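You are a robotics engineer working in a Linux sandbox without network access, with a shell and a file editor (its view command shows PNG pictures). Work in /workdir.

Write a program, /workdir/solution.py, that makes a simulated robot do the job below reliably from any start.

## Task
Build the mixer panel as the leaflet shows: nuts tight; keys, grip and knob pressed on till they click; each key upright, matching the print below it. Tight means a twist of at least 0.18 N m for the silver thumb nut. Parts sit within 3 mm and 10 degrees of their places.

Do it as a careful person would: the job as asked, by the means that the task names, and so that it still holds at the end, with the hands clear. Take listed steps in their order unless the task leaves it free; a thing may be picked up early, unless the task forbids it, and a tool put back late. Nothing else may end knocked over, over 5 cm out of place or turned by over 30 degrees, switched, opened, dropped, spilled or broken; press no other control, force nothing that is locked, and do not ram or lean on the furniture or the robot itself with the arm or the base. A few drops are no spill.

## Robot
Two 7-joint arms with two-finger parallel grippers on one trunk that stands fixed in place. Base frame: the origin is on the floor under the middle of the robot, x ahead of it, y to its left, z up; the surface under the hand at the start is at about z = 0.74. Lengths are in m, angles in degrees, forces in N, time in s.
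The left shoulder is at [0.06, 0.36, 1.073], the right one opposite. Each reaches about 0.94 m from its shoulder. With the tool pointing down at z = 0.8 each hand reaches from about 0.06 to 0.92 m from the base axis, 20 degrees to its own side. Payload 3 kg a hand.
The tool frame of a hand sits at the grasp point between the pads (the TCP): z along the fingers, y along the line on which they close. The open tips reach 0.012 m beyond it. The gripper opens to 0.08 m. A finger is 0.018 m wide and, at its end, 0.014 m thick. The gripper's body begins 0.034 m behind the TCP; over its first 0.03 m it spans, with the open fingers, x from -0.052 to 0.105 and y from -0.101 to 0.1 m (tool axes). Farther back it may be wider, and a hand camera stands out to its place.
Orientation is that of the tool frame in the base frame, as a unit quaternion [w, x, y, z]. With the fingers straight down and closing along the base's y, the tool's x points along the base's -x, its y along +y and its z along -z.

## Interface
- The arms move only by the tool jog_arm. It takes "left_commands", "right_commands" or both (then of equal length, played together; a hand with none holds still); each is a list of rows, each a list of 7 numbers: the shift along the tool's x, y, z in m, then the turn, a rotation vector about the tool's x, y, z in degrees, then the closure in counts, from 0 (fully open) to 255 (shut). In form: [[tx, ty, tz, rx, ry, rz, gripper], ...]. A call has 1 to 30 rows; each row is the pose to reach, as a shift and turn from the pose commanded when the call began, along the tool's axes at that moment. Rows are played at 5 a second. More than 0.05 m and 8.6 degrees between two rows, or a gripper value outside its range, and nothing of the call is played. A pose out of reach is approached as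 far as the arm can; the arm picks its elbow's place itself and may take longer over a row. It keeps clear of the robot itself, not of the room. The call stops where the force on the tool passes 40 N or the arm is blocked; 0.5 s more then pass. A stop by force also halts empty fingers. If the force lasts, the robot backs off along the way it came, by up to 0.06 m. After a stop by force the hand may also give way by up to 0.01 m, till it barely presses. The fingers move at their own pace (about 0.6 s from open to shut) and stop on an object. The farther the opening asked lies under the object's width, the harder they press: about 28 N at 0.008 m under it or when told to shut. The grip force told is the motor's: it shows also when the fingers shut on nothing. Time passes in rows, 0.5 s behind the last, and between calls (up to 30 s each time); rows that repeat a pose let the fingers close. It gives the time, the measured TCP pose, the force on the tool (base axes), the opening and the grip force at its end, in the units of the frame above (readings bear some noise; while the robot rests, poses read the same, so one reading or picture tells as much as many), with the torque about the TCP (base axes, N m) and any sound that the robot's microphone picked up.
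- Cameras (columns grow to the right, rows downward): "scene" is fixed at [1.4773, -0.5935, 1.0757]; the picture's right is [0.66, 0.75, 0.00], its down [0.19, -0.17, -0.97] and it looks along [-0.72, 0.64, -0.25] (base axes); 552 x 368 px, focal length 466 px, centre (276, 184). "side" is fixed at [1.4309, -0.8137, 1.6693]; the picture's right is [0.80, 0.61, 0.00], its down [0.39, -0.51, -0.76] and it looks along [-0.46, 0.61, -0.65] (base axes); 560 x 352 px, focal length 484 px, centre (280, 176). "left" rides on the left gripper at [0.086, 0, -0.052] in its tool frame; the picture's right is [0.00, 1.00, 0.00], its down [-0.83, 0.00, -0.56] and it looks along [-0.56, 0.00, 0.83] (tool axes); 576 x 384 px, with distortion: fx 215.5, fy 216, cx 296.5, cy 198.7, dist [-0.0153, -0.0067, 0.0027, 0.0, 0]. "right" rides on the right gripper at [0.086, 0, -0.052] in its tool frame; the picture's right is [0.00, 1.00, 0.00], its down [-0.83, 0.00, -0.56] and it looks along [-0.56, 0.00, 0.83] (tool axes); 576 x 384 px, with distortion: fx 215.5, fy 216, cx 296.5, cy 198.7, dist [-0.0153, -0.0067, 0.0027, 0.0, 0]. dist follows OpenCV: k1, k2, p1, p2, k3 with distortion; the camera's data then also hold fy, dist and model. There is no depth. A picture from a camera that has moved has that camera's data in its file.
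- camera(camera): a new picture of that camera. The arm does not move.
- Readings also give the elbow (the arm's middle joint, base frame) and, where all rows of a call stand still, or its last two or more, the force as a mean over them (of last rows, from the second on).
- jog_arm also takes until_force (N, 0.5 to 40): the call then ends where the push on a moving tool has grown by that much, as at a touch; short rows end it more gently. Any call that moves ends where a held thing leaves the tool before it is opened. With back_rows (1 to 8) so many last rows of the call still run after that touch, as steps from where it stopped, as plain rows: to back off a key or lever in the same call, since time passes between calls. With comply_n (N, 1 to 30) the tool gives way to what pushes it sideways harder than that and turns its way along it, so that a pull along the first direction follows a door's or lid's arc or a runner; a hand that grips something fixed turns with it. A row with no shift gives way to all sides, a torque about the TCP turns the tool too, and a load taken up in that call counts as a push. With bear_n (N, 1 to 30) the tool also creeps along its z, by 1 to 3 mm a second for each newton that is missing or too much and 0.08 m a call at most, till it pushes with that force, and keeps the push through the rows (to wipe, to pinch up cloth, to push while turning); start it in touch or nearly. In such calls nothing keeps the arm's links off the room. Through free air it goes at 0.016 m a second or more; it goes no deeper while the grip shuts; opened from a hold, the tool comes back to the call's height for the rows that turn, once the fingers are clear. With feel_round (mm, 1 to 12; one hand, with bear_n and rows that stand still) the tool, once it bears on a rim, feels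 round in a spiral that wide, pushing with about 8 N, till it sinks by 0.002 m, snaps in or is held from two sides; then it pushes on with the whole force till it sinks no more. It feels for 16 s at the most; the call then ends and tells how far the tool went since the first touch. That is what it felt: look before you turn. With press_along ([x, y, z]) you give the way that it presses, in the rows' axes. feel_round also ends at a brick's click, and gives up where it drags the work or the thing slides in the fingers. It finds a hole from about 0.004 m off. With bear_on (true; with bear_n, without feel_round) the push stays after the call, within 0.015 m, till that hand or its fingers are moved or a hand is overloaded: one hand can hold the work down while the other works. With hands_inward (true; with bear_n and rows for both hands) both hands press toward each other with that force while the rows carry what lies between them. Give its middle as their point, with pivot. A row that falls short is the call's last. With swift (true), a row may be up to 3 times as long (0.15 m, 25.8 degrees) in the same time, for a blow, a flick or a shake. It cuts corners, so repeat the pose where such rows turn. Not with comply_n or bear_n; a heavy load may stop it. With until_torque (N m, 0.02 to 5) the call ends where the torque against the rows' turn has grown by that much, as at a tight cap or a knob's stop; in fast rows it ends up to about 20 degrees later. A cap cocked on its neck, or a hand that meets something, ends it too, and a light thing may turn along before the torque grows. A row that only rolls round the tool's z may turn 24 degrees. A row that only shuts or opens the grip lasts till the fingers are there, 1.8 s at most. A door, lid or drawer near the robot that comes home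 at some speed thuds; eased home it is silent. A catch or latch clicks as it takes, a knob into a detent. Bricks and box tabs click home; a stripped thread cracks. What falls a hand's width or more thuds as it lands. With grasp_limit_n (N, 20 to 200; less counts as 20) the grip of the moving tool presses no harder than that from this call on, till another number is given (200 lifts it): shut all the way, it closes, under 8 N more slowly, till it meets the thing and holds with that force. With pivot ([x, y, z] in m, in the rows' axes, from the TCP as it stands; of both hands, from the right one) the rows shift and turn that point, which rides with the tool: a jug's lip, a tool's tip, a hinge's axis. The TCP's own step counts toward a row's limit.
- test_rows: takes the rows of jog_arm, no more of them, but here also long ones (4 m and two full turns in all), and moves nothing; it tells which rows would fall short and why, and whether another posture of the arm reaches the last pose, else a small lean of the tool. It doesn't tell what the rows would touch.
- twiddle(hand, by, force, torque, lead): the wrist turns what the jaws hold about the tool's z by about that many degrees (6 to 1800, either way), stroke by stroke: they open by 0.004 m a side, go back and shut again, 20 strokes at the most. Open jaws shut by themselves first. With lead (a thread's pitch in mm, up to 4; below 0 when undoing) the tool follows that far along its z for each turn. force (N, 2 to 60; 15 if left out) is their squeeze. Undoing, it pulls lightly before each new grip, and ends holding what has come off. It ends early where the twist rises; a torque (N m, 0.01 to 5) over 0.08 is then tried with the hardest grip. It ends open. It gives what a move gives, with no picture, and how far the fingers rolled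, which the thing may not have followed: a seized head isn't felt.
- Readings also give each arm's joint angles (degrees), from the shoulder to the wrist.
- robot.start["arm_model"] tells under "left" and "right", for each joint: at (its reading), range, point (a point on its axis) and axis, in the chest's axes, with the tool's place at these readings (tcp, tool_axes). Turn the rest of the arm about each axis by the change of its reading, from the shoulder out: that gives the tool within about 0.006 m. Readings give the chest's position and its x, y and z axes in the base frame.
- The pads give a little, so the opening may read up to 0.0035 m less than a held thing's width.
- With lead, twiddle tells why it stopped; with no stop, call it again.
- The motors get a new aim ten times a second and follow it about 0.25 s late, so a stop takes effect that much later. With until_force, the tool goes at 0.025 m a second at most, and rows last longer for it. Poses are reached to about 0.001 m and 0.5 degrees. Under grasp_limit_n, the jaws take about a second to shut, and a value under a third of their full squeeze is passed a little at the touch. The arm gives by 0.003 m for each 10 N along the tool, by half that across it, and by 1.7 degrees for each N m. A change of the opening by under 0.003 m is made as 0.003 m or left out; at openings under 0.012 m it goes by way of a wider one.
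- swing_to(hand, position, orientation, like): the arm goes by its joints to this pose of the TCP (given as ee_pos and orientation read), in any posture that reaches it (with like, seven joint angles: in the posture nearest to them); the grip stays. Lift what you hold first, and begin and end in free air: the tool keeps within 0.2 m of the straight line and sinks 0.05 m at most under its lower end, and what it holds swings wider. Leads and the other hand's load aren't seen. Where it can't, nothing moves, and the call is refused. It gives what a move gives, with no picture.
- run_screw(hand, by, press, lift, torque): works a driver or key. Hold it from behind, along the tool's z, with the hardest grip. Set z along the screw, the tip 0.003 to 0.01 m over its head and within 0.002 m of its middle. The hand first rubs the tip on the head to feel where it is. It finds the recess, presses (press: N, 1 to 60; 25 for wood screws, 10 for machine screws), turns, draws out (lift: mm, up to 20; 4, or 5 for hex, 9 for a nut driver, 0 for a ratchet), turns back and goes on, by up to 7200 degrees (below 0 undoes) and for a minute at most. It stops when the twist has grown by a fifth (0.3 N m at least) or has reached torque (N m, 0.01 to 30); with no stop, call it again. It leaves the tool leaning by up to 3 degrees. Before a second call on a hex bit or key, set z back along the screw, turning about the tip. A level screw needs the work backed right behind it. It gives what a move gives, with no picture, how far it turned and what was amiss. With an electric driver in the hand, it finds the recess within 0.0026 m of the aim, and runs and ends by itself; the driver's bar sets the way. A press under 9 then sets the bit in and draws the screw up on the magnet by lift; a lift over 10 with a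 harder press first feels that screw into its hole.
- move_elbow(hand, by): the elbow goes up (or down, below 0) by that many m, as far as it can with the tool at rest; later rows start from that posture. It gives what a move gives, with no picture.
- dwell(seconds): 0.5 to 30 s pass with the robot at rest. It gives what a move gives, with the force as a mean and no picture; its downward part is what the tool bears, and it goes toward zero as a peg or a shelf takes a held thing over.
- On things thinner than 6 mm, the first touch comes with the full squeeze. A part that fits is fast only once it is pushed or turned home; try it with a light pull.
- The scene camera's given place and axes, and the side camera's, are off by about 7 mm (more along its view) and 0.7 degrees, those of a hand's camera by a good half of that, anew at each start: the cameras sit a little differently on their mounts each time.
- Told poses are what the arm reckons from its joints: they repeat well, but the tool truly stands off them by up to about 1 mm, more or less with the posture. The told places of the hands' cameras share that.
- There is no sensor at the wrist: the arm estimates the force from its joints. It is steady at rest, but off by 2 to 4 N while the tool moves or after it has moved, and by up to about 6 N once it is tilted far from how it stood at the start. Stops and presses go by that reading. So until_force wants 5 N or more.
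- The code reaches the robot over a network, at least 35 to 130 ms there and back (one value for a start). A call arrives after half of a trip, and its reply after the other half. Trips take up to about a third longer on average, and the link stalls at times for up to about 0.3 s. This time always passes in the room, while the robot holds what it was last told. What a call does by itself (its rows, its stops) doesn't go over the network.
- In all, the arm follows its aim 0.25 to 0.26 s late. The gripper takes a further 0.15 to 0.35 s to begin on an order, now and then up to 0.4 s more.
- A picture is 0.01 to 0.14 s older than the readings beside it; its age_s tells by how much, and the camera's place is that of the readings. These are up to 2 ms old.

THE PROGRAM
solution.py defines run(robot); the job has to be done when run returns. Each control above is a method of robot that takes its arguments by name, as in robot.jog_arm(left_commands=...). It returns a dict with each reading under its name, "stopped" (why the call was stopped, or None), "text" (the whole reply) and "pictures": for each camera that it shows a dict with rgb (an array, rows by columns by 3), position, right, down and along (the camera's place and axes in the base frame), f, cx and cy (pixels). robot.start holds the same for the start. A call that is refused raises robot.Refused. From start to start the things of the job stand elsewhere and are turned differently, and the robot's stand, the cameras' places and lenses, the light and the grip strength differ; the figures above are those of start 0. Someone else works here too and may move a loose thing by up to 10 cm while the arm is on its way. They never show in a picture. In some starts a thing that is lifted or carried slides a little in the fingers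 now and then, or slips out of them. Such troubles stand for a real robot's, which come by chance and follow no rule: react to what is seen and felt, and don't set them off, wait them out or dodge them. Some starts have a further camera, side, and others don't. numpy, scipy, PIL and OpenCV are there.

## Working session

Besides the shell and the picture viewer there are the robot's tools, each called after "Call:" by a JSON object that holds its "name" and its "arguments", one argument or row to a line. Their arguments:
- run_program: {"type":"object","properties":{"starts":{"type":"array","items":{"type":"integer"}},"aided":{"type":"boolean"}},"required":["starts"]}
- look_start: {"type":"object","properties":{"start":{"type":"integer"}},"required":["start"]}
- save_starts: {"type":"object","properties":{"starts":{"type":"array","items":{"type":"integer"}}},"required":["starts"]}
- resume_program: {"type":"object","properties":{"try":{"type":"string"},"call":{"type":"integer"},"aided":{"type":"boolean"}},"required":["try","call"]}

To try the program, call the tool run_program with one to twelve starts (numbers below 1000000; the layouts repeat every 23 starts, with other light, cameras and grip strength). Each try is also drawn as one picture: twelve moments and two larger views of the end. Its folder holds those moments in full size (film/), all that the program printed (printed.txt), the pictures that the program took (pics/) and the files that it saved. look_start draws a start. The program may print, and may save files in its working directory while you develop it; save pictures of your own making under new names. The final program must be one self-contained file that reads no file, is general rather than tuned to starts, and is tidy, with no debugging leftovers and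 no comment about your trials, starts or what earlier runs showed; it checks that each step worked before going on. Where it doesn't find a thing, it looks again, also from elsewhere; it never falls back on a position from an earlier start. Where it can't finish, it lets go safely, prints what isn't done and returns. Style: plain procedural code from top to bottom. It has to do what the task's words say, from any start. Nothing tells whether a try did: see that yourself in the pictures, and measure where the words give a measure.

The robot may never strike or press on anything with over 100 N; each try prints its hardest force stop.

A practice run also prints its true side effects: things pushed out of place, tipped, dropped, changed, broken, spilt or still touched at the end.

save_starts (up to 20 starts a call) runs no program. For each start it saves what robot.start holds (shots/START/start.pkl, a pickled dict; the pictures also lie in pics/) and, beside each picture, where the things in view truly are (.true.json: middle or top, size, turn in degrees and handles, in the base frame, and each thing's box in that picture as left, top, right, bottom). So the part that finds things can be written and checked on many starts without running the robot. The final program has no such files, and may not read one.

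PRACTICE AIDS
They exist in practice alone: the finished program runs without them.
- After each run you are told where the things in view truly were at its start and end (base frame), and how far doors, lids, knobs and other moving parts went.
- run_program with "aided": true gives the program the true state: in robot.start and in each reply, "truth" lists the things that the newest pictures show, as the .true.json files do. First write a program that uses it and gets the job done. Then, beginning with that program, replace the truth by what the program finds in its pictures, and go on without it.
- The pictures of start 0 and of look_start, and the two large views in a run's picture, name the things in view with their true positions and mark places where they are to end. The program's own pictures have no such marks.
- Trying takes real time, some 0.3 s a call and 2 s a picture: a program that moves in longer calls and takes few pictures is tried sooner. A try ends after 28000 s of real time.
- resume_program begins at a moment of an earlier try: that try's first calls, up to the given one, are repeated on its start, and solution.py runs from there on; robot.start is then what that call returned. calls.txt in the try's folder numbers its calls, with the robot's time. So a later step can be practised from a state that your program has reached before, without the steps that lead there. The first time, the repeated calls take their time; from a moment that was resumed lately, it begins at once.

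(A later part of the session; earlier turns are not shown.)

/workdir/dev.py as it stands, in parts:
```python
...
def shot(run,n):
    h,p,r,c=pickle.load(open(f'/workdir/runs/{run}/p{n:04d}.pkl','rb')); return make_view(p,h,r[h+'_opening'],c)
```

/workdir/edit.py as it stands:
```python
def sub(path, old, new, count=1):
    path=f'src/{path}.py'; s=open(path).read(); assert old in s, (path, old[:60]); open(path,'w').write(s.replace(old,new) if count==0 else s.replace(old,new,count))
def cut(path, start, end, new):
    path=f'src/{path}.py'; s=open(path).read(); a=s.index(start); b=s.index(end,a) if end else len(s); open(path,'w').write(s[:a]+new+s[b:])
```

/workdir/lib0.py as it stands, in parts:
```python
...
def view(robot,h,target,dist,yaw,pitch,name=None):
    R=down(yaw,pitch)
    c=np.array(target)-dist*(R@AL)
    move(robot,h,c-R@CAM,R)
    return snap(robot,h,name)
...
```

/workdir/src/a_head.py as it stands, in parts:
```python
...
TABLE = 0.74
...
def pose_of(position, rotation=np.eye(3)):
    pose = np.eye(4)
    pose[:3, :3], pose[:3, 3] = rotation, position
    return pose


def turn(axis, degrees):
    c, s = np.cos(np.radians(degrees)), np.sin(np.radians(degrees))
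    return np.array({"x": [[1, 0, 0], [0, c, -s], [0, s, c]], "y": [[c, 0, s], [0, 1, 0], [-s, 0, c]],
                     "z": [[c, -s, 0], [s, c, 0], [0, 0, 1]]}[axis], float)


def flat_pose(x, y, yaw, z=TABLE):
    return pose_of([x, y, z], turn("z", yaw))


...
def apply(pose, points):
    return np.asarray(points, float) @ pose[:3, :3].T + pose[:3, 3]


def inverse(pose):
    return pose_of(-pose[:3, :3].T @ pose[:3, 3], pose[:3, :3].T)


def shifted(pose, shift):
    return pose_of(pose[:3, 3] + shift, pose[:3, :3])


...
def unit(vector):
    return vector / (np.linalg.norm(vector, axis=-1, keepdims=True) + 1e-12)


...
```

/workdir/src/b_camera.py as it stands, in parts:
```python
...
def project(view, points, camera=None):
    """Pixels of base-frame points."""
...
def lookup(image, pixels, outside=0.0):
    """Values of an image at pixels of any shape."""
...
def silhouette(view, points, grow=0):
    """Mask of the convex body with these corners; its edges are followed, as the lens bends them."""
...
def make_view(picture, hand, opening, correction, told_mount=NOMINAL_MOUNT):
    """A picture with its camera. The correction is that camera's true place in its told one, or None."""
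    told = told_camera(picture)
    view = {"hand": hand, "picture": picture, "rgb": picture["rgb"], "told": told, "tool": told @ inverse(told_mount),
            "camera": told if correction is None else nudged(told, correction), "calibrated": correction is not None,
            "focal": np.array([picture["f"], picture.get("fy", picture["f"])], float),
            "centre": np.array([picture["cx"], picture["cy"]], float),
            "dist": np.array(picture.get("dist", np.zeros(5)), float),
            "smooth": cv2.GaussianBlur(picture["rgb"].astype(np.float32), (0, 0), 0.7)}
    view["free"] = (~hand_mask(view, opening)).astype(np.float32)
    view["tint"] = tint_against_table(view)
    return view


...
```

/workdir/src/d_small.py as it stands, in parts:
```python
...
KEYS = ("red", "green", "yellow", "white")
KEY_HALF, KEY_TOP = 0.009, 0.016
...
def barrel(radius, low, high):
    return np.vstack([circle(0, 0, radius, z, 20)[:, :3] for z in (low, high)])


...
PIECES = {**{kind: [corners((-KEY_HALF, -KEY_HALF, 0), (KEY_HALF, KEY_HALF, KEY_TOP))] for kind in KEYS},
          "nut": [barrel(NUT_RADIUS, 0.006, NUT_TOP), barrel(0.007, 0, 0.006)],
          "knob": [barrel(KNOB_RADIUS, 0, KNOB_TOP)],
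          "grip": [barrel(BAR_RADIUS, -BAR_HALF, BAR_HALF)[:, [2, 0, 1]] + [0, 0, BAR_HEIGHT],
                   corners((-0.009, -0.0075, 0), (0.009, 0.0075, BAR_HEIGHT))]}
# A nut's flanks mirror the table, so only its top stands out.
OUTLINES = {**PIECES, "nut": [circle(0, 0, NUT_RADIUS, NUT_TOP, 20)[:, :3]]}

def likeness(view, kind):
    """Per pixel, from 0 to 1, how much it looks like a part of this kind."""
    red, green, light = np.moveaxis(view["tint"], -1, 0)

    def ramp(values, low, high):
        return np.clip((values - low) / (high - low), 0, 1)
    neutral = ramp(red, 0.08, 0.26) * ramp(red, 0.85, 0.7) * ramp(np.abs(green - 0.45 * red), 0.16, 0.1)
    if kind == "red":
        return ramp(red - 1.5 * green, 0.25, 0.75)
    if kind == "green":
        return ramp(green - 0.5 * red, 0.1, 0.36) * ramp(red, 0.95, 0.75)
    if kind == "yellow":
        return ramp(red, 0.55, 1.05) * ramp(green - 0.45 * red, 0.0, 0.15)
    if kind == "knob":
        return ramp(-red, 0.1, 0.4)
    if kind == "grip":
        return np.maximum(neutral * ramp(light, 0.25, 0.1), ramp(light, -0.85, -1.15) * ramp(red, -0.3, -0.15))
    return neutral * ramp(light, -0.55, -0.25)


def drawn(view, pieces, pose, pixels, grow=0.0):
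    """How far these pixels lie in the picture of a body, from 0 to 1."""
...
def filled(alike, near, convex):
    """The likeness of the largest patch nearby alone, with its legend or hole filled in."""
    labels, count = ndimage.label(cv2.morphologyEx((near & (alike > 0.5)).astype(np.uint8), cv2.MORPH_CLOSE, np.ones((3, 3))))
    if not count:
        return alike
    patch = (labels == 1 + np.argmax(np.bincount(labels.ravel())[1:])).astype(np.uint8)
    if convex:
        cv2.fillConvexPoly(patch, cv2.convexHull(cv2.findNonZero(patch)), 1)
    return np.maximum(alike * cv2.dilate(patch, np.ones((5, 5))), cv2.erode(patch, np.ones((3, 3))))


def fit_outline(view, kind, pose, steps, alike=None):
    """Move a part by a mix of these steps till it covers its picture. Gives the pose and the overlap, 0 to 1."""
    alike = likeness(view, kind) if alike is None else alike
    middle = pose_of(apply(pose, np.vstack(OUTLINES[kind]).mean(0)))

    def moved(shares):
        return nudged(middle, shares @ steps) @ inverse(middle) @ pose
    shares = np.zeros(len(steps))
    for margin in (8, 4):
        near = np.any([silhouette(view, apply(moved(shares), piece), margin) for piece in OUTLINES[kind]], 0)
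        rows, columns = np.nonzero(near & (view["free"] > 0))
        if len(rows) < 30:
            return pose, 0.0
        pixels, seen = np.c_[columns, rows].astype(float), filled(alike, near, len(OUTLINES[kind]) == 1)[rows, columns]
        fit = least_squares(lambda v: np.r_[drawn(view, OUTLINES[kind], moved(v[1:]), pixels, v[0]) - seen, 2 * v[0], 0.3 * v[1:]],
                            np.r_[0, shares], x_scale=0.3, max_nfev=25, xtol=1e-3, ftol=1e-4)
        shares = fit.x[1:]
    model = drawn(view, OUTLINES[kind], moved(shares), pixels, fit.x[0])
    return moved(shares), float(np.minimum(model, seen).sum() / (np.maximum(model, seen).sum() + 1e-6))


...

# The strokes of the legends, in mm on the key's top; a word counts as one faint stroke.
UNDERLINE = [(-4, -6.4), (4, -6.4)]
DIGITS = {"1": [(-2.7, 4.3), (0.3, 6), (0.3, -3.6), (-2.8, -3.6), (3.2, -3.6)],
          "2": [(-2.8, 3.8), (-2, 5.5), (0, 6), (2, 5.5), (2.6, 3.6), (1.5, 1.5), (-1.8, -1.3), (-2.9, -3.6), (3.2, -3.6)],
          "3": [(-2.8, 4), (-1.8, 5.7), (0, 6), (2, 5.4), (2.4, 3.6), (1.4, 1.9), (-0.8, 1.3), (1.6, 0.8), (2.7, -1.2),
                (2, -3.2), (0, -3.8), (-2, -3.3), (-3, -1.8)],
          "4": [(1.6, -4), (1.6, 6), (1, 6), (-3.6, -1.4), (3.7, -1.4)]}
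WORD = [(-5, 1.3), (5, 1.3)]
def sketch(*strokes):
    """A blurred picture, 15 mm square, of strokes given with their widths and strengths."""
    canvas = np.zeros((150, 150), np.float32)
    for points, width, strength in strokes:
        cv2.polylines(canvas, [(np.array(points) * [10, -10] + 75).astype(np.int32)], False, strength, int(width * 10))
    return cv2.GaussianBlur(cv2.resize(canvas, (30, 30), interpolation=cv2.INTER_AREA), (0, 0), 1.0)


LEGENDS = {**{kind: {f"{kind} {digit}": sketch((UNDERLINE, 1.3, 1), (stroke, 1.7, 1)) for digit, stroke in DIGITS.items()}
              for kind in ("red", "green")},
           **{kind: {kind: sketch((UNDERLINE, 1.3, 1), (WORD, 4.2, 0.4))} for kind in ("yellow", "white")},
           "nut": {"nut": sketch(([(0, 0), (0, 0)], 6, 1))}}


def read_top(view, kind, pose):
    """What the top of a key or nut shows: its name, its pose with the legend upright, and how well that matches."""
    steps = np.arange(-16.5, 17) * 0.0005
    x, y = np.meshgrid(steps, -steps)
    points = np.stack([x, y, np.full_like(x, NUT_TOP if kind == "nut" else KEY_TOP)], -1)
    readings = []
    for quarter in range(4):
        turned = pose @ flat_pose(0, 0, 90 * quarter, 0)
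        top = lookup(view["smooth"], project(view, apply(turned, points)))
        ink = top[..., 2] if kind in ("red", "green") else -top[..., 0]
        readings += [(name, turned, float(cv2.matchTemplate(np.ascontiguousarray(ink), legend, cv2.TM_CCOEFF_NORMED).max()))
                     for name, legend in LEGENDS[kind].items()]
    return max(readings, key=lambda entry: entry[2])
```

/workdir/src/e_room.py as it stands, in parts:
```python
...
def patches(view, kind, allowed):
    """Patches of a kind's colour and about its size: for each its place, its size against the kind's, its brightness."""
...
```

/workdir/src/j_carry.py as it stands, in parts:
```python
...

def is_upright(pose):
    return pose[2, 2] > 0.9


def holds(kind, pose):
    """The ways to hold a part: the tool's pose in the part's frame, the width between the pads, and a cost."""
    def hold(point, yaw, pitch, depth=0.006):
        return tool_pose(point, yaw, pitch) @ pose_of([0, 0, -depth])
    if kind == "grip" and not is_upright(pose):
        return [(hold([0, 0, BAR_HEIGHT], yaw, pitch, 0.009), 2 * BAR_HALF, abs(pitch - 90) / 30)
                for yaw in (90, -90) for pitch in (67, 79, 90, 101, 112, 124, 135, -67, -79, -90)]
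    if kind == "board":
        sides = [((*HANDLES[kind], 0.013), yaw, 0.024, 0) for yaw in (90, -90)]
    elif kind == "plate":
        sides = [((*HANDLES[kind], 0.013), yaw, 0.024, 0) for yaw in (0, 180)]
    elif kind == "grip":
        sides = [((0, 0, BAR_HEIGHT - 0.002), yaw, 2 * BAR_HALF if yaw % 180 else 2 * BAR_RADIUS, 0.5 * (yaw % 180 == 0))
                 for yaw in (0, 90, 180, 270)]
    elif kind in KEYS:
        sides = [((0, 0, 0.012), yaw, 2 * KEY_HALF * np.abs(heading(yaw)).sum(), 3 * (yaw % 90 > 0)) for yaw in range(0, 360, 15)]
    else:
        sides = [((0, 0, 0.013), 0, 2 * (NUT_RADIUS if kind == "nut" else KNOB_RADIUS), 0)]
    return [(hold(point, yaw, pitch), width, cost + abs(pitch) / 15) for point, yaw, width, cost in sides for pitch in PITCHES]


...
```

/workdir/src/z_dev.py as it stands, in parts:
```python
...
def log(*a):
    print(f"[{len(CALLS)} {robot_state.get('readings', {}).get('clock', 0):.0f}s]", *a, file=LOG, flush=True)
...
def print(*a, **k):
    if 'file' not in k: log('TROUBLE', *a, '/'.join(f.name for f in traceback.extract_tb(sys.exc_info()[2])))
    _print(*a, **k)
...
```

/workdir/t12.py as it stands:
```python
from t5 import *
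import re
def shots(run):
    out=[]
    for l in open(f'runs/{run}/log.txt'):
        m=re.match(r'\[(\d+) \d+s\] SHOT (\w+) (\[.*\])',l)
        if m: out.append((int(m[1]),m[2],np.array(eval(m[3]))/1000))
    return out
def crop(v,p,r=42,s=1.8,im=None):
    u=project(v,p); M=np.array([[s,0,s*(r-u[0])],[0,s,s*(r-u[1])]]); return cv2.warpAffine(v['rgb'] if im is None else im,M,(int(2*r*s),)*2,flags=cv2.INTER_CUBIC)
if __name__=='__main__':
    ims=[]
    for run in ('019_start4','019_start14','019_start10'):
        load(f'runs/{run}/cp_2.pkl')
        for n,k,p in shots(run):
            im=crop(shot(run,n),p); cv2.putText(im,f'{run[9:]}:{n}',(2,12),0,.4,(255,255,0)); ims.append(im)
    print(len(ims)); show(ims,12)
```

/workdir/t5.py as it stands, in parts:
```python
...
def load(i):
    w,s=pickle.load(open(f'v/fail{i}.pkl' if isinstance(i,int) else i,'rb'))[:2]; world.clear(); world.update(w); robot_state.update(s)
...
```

```bash
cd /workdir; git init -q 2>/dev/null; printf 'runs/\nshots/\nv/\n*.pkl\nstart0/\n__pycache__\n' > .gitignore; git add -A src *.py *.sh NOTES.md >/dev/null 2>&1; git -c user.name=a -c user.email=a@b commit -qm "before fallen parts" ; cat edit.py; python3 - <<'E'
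from edit import *
cut('d_small','''# A nut's flanks mirror''','''def likeness''','''# How a part can lie on the table, as its roll about its own x; for each, the roll at which to let it go to right it.
ROLLS = {**dict.fromkeys(KEYS + ("knob",), {0: 0, 90: 22, 180: 112}),
         "nut": {0: 0, 45: 0, 90: 45, 180: 107}, "grip": {0: 0, 90: 10}}


def roll_of(pose):
    return round(np.degrees(np.arccos(np.clip(pose[2, 2], -1, 1))))


def is_upright(pose):
    return roll_of(pose) < 25


def is_lying(pose):
    return 25 <= roll_of(pose) < 155


def outline_of(kind, pose):
    """The pieces of a part that stand out in a picture. The flanks of a standing nut mirror the table."""
    if kind != "nut" or is_lying(pose):
        return PIECES[kind]
    head, collar = PIECES[kind]
    return [head[20:]] if is_upright(pose) else [np.vstack([head[:20], collar[:20]])]


''')
sub('d_small','''        cv2.fillConvexPoly(patch, cv2.convexHull(cv2.findNonZero(patch)), 1)
''','''        cv2.fillConvexPoly(patch, cv2.convexHull(cv2.findNonZero(patch)), 1)
    patch = ndimage.binary_fill_holes(patch).astype(np.uint8)
''')
cut('d_small','def fit_outline','# The strokes of the legends','''def fit_outline(view, kind, pose, free=True):
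    """Slide and turn a part on its level till it covers its picture. Gives the pose and the overlap, 0 to 1."""
    if kind not in view["likeness"]:
        view["likeness"][kind] = likeness(view, kind)
    pieces, middle, shares = outline_of(kind, pose), pose_of(middle_of(kind, pose)), np.zeros(3)

    def moved(x, y, yaw):
        return middle @ flat_pose(0.005 * x * free, 0.005 * y * free, 29 * yaw * free, 0) @ inverse(middle) @ pose
    for margin in (8, 4) if free else (6,):
        near = np.any([silhouette(view, apply(moved(*shares), piece), margin) for piece in pieces], 0)
        rows, columns = np.nonzero(near & (view["free"] > 0))
        if len(rows) < 30:
            return pose, 0.0
        pixels, seen = np.c_[columns, rows].astype(float), filled(view["likeness"][kind], near, len(pieces) == 1)[rows, columns]
        fit = least_squares(lambda v: np.r_[drawn(view, pieces, moved(*v[1:]), pixels, v[0]) - seen, 2 * v[0], 0.3 * v[1:]],
                            np.r_[0, shares], x_scale=0.3, max_nfev=25 if free else 1, xtol=1e-3, ftol=1e-4)
        shares = fit.x[1:]
    model = drawn(view, pieces, moved(*shares), pixels, fit.x[0])
    return moved(*shares), float(np.minimum(model, seen).sum() / (np.maximum(model, seen).sum() + 1e-6))


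def resting(kind, x, y, yaw, roll=0.0, level=TABLE):
    """A part that rests on a level with its middle over x, y."""
    rolled = pose_of(np.zeros(3), turn("x", roll))
    return flat_pose(x, y, yaw, level) @ shifted(rolled, -np.append(middle_of(kind, rolled)[:2], bottom_of(kind, rolled)))


def middle_of(kind, pose):
    points = np.vstack(PIECES[kind])
    return apply(pose, (points.min(0) + points.max(0)) / 2)


def bottom_of(kind, pose):
    return apply(pose, np.vstack(PIECES[kind]))[:, 2].min()


def axis_yaw(pose):
    """The direction of a part's own x."""
    return float(np.degrees(np.arctan2(pose[1, 0], pose[0, 0])))


def fit_resting(view, kind, place, roll, level=TABLE):
    """The pose of a part that rests about there with this roll, and its overlap."""
    if kind in KEYS:
        yaws = (0, 30, 60)
    else:
        yaws = range(0, 180 if kind == "knob" or roll == 0 else 360, 45) if roll % 180 or kind == "grip" else (0,)
    return max((fit_outline(view, kind, resting(kind, *place[:2], yaw, roll, level)) for yaw in yaws), key=lambda fit: fit[1])


def ways_to_lie(view, kind, place):
    """The poses in which a part may lie about there, going by its outline alone."""
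    fits = []
    for roll in ROLLS[kind]:
        fits.append(fit_resting(view, kind, place, roll))
        pose, overlap = fits[-1]
        if roll % 180 and overlap > 0.6:
            fits += [fit_outline(view, kind, resting(kind, *middle_of(kind, pose)[:2], axis_yaw(pose) + yaw, roll))
                     for yaw in ((90, 180, 270) if kind in KEYS or kind == "knob" else (180,))]
    return [pose for pose, overlap in fits if overlap > max(0.7, max(fit[1] for fit in fits) - 0.14)]


''')
cut('d_small','''           "nut": {"nut": sketch''','''ZZZZ''','') if 0 else None
s=open('src/d_small.py').read()
s=s[:s.index('LEGENDS = ')]+'''LEGENDS = {**{kind: {f"{kind} {digit}": sketch((UNDERLINE, 1.3, 1), (stroke, 1.7, 1)) for digit, stroke in DIGITS.items()}
              for kind in ("red", "green")},
           **{kind: {kind: sketch((UNDERLINE, 1.3, 1), (WORD, 4.2, 0.4))} for kind in ("yellow", "white")}}
HOLE = sketch(([(0, 0), (0, 0)], 7, 1))


def face_picture(view, pose, z):
    """A part's face at its own height z, 17 mm square, in logarithms of red, green and blue."""
    steps = np.arange(-16.5, 17) * 0.0005
    x, y = np.meshgrid(steps, -steps)
    return np.log(lookup(view["smooth"], project(view, apply(pose, np.stack([x, y, np.full_like(x, z)], -1)))) + 8)


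def match(ink, drawing):
    """How well a face's ink matches a drawing, 1 at the most; faint ink counts for little."""
    ink = np.ascontiguousarray(ink, np.float32)
    return float(cv2.matchTemplate(ink, drawing, cv2.TM_CCOEFF_NORMED).max() * min(1.0, ink[3:-3, 3:-3].std() / 0.05))


def read_legend(view, kind, pose):
    """What a key's top shows: its name, its pose with the legend upright, and how well that matches."""
    readings = []
    for quarter in range(4):
        turned = pose @ flat_pose(0, 0, 90 * quarter, 0)
        top = face_picture(view, turned, KEY_TOP)
        ink = np.exp(top[..., 2] - top[..., 2].mean()) if kind in ("red", "green") else -top[..., 0]
        readings += [(name, turned, match(ink, legend)) for name, legend in LEGENDS[kind].items()]
    return max(readings, key=lambda entry: entry[2])


def face_evidence(view, kind, pose):
    """How far the top or the underside, where one is in sight, looks as it should: from -0.5 to 0.5."""
    facing = unit(view["camera"][:3, 3] - middle_of(kind, pose)) @ pose[:3, 2]
    if abs(facing) < 0.4 or kind == "grip":
        return 0.0
    if facing > 0 and kind in KEYS:
        return max(0.0, read_legend(view, kind, pose)[2]) - 0.5
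    height = np.vstack(PIECES[kind])[:, 2].max() if facing > 0 else 0.0
    hole = max(0.0, match(-face_picture(view, pose, height).max(-1), HOLE)) - 0.5
    return -hole / 2 if facing > 0 and kind == "knob" else hole
'''
open('src/d_small.py','w').write(s)
sub('b_camera','''"smooth": cv2.GaussianBlur(picture["rgb"].astype(np.float32), (0, 0), 0.7)}''','''"smooth": cv2.GaussianBlur(picture["rgb"].astype(np.float32), (0, 0), 0.7), "likeness": {}}''')
cut('j_carry','def is_upright','def holds','')
E
cat > t14.py <<'E'
from t12 import *
TRUE={'019_start4':dict(zip(range(189,332),[None]*200))}
for run in ('019_start4','019_start14','019_start10'):
    load(f'runs/{run}/cp_2.pkl'); groups={}
    for n,k,p in shots(run): groups.setdefault((k,tuple(p)),[]).append(n)
    for (k,p),ns in groups.items():
        t0=time.time(); V=[shot(run,n) for n in ns]; p=np.array(p)
        allowed=(V[0]['free']>0); P=[q for q,_,_ in patches(V[0],k,allowed) if np.linalg.norm((q-p)[:2])<.025] or [p]
        q=min(P,key=lambda q:np.linalg.norm((q-p)[:2]))
        G=[(kk,pose) for kk in (('nut','white') if k in('nut','white') else (k,)) for pose in ways_to_lie(V[0],kk,q)]
        E=np.array([[(fit_outline(v,kk,pose,v is V[0])[1],face_evidence(v,kk,pose)) for v in V] for kk,pose in G])
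        if not len(G): print(run[9:],ns[0],k,'NONE'); continue
        S=(2*E[...,0]+E[...,1]).cumsum(1); o=np.argsort(-S[:,-1])[:2]
        print(run[9:],ns[0],k,len(G),f'{time.time()-t0:.0f}s',' | '.join(f"{G[i][0][:2]}{roll_of(G[i][1])} y{axis_yaw(G[i][1]):.0f} o{(E[i,:,0]*100).round().astype(int)} f{(E[i,:,1]*100).round().astype(int)}" for i in o),(S[o[0]]-np.delete(S,o[0],0).max(0,initial=-9)).round(2))
E
python3 t14.py
```

```text
def sub(path, old, new, count=1):
    path=f'src/{path}.py'; s=open(path).read(); assert old in s, (path, old[:60]); open(path,'w').write(s.replace(old,new) if count==0 else s.replace(old,new,count))
def cut(path, start, end, new):
    path=f'src/{path}.py'; s=open(path).read(); a=s.index(start); b=s.index(end,a) if end else len(s); open(path,'w').write(s[:a]+new+s[b:])
4 189 red 6 1s re0 y2 o[94 92 92 91] f[47 46 44 45] | re90 y-89 o[96 89 87 88] f[-25   0 -20 -16] [0.66 1.21 1.94 2.61]
4 199 red 6 1s re0 y31 o[95 94 91 94] f[45 47 45 47] | re90 y-59 o[92 89 83 94] f[  0 -28   0 -26] [0.52 1.32 1.94 2.71]
4 211 green 6 1s gr0 y9 o[93 89 91 94] f[46 45 46 46] | gr90 y99 o[93 93 89 93] f[  0 -24   0   0] [0.46 1.08 1.58 2.06]
4 223 green 6 1s gr0 y43 o[95 94 96 92] f[46 46 46 41] | gr90 y-48 o[94 93 94 88] f[  0   0   0 -23] [0.48 0.97 1.46 2.19]
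4 234 green 6 1s gr0 y17 o[96 93 97 92] f[47 46 46 47] | gr90 y-73 o[87 93 91 92] f[0 0 0 0] [0.61 1.11 1.69 2.18]
4 244 nut 12 5s nu0 y2 o[97 86] f[38 37] | nu45 y178 o[87 62] f[26  0] [0.32 1.18]
4 249 red 6 1s re90 y80 o[95 94 93 93] f[ 0 44 -5  0] | re90 y-100 o[95 94 93 93] f[  0 -50 -35   0] [0.   0.85 1.23 1.24]
4 258 red 4 1s re90 y-94 o[94 87 94 93] f[ 0 -5  0 39] | re90 y86 o[94 87 94 93] f[  0 -33   0 -50] [-0.    0.28  0.28  1.17]
4 270 green 6 1s gr180 y45 o[94 93 94 92] f[38 45 44 45] | gr90 y45 o[88 87 90 89] f[  0 -24   0   0] [0.48 1.15 1.84 2.36]
4 284 yellow 6 1s ye90 y-143 o[94 90 91 89] f[  0   0 -12 -19] | ye90 y37 o[94 90 91 89] f[  0   0 -42  -1] [-0.    0.    0.3   0.12]
4 294 knob 6 1s kn90 y-177 o[90 90 91 91] f[ 0  0 19  0] | kn0 y5 o[87 70 84 73] f[25 25 25 25] [-0.2  -0.1   0.03  0.13]
4 304 nut 12 6s nu180 y-1 o[98 90 87 85] f[38 41 29 31] | wh180 y62 o[93 73 79 71] f[39 41 24 33] [0.02 0.43 0.62 0.88]
4 313 nut 12 5s wh0 y33 o[93 96 95 94] f[26 34 17 33] | wh90 y-147 o[86 88 87 82] f[ 0  0 -6  0] [0.35 0.89 1.26 1.82]
4 323 nut 12 6s nu0 y-0 o[98 89 86 86] f[41 43 39 38] | nu180 y-1 o[98 63 65 66] f[41 43 39 38] [-0.    0.52  0.95  1.37]
14 178 red 6 1s re0 y-35 o[97 84 89 85] f[46 36 41 32] | re90 y-124 o[95 92 91 85] f[  0   0 -19   0] [0.51 0.7  1.26 1.57]
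14 189 red 6 1s re0 y40 o[95 93 82 90] f[45 45 36 38] | re90 y41 o[87 90 76 85] f[  0 -22 -25   0] [0.55 1.1  1.79 2.55]
14 198 green 6 1s gr0 y2 o[94 91 92 92] f[46 45 42 44] | gr90 y-178 o[85 83 87 87] f[  0   0 -21   0] [0.52 1.19 1.77 2.53]
14 208 green 6 1s gr0 y87 o[95 93 91 91] f[45 45 41 45] | gr90 y177 o[88 81 82 88] f[  0   0 -16   0] [0.55 1.27 1.87 2.54]
14 219 green 6 1s gr0 y46 o[95 94 92 89] f[48 47 45 47] | gr90 y135 o[91 87 87 86] f[  0   0 -16 -26] [0.55 1.15 1.87 2.67]
14 232 nut 12 6s nu0 y-1 o[98 89 88 86] f[41 43 37 38] | nu180 y-3 o[98 60 65 67] f[41 42 37 38] [0.   0.59 1.04 1.42]
14 243 red 6 1s re180 y37 o[94 94 87 92] f[42 45 46 45] | re90 y40 o[87 86 87 83] f[  0 -16 -18   0] [0.51 1.31 1.9  2.59]
14 252 red 6 1s re90 y-85 o[96 96 90 87] f[ 0 31  0  0] | re90 y95 o[96 96 90 87] f[  0 -39   0   0] [-0.    0.71  0.71  0.71]
14 263 green 6 1s gr180 y-39 o[96 87 95 92] f[37 46 42 41] | gr90 y52 o[90 84 92 89] f[  0 -17   0   0] [0.48 1.15 1.63 2.11]
14 275 yellow 6 1s ye90 y120 o[93 91 91 90] f[ 0 17  0  4] | ye90 y-60 o[93 91 91 90] f[  0 -26   0   6] [-0.    0.43  0.43  0.41]
14 286 knob 6 1s kn0 y-5 o[89 84 79 75] f[25 25 25 25] | kn90 y56 o[91 83 89 81] f[  0  17 -27   0] [0.19 0.29 0.6  0.73]
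14 295 nut 11 6s nu180 y-1 o[98 90 88 86] f[39 41 30 30] | wh180 y2 o[94 72 81 78] f[40 42 29 24] [0.01 0.42 0.57 0.79]
14 306 nut 9 7s nu90 y133 o[92 50 84 67] f[ 0 34  0 -6] | wh90 y99 o[85 45 69 51] f[  0 -29   0   0] [0.13 0.48 1.09 1.43]
14 317 nut 11 7s nu90 y-156 o[91 73 41 71] f[  0 -16  43   0] | wh90 y-107 o[83 64 44 59] f[  0  -1 -27   0] [0.13 0.14 0.67 1.07]
10 195 red 6 1s re0 y21 o[96 92 93 93] f[45 44 45 44] | re90 y-159 o[90 89 88 86] f[  0 -33 -14   0] [0.58 1.28 1.91 2.68]
10 206 red 6 1s re0 y77 o[95 93 90 95] f[44 44 46 45] | re90 y-14 o[87 86 83 92] f[0 0 0 0] [0.44 1.09 1.78 2.28]
10 222 red 6 1s re0 y-44 o[96 93 92 92] f[47 46 47 46] | re90 y-44 o[91 88 88 88] f[  0   0   0 -10] [0.59 1.16 1.71 2.37]
10 233 green 6 1s gr0 y-11 o[95 89 95 91] f[46 40 48 47] | gr90 y-12 o[86 89 89 90] f[  0   0   0 -22] [0.52 1.04 1.64 2.35]
10 244 green 6 1s gr0 y69 o[96 94 94 93] f[44 45 45 46] | gr90 y-22 o[90 91 87 90] f[  0   0   0 -26] [0.57 1.08 1.66 2.44]
10 256 green 6 1s gr0 y51 o[93 95 90 92] f[47 46 43 43] | gr90 y51 o[87 89 85 85] f[  0   0 -23   0] [0.52 1.13 1.89 2.49]
10 266 nut 12 7s nu0 y-0 o[92 89 92 92] f[40 43 42 42] | nu180 y1 o[97 68 81 83] f[40 43 42 42] [-0.12  0.29  0.52  0.7 ]
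10 277 knob 2 1s kn180 y-1 o[99 96 92 91] f[45 41 43 45] | kn0 y-1 o[99 96 92 91] f[-23 -20 -21 -22] [0.68 1.28 1.93 2.6 ]
10 285 nut 12 7s nu180 y6 o[98 92 88 87] f[40 40 36 28] | wh180 y1 o[93 76 86 74] f[40 41 38 30] [0.   0.41 0.44 0.67]
10 295 nut 12 7s nu180 y-1 o[98 87 91 90] f[40 40 37 38] | wh180 y28 o[93 64 74 76] f[40 40 36 40] [-0.    0.55  0.88  1.13]
10 306 nut 8 7s wh90 y16 o[96 93 93 95] f[0 0 0 0] | wh90 y-164 o[92 93 93 95] f[0 0 0 0] [0.08 0.08 0.08 0.08]
10 318 nut 12 6s nu180 y1 o[98 90 91 85] f[41 40 42 29] | wh180 y65 o[93 81 72 84] f[41 40 40 32] [0.01 0.27 0.66 0.64]bash: git: command not found
```

```bash
cd /workdir; mkdir -p bak; cp -r src bak/src_$(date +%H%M); cat > t15.py <<'E'
from t12 import *
for run,ns,p in (('019_start4',(294,296,298,300),None),('019_start14',(286,288,291,293),None),('019_start10',(277,279,281,283),None)):
    load(f'runs/{run}/cp_2.pkl'); p=[q for n,k,q in shots(run) if n==ns[0]][0]; V=[shot(run,n) for n in ns]
    for r,h in ((.01,.02),(.01,.021),(.01,.022),(.01,.023),(.01,.024),(.0095,.022),(.0105,.022)):
        PIECES['knob']=[barrel(r,0,h)]; pose,o=fit_resting(V[0],'knob',p,180 if '10' in run else 90)
        print(run,r,h,round(o,3),[round(fit_outline(v,'knob',pose)[1],3) for v in V[1:]])
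E
python3 t15.py
```

```text
019_start4 0.01 0.02 0.949 [0.947, 0.961, 0.941]
019_start4 0.01 0.021 0.947 [0.949, 0.948, 0.939]
019_start4 0.01 0.022 0.948 [0.936, 0.93, 0.925]
019_start4 0.01 0.023 0.919 [0.917, 0.909, 0.906]
019_start4 0.01 0.024 0.882 [0.896, 0.888, 0.882]
019_start4 0.0095 0.022 0.929 [0.921, 0.922, 0.909]
019_start4 0.0105 0.022 0.946 [0.946, 0.936, 0.937]
019_start14 0.01 0.02 0.919 [0.95, 0.921, 0.926]
019_start14 0.01 0.021 0.892 [0.936, 0.895, 0.901]
019_start14 0.01 0.022 0.867 [0.917, 0.869, 0.876]
019_start14 0.01 0.023 0.844 [0.897, 0.844, 0.85]
019_start14 0.01 0.024 0.821 [0.876, 0.821, 0.822]
019_start14 0.0095 0.022 0.853 [0.909, 0.854, 0.857]
019_start14 0.0105 0.022 0.88 [0.925, 0.882, 0.896]
019_start10 0.01 0.02 0.987 [0.973, 0.957, 0.953]
019_start10 0.01 0.021 0.987 [0.953, 0.946, 0.946]
019_start10 0.01 0.022 0.987 [0.925, 0.932, 0.938]
019_start10 0.01 0.023 0.988 [0.898, 0.917, 0.93]
019_start10 0.01 0.024 0.988 [0.87, 0.901, 0.922]
019_start10 0.0095 0.022 0.985 [0.911, 0.927, 0.937]
019_start10 0.0105 0.022 0.987 [0.937, 0.938, 0.94]
```

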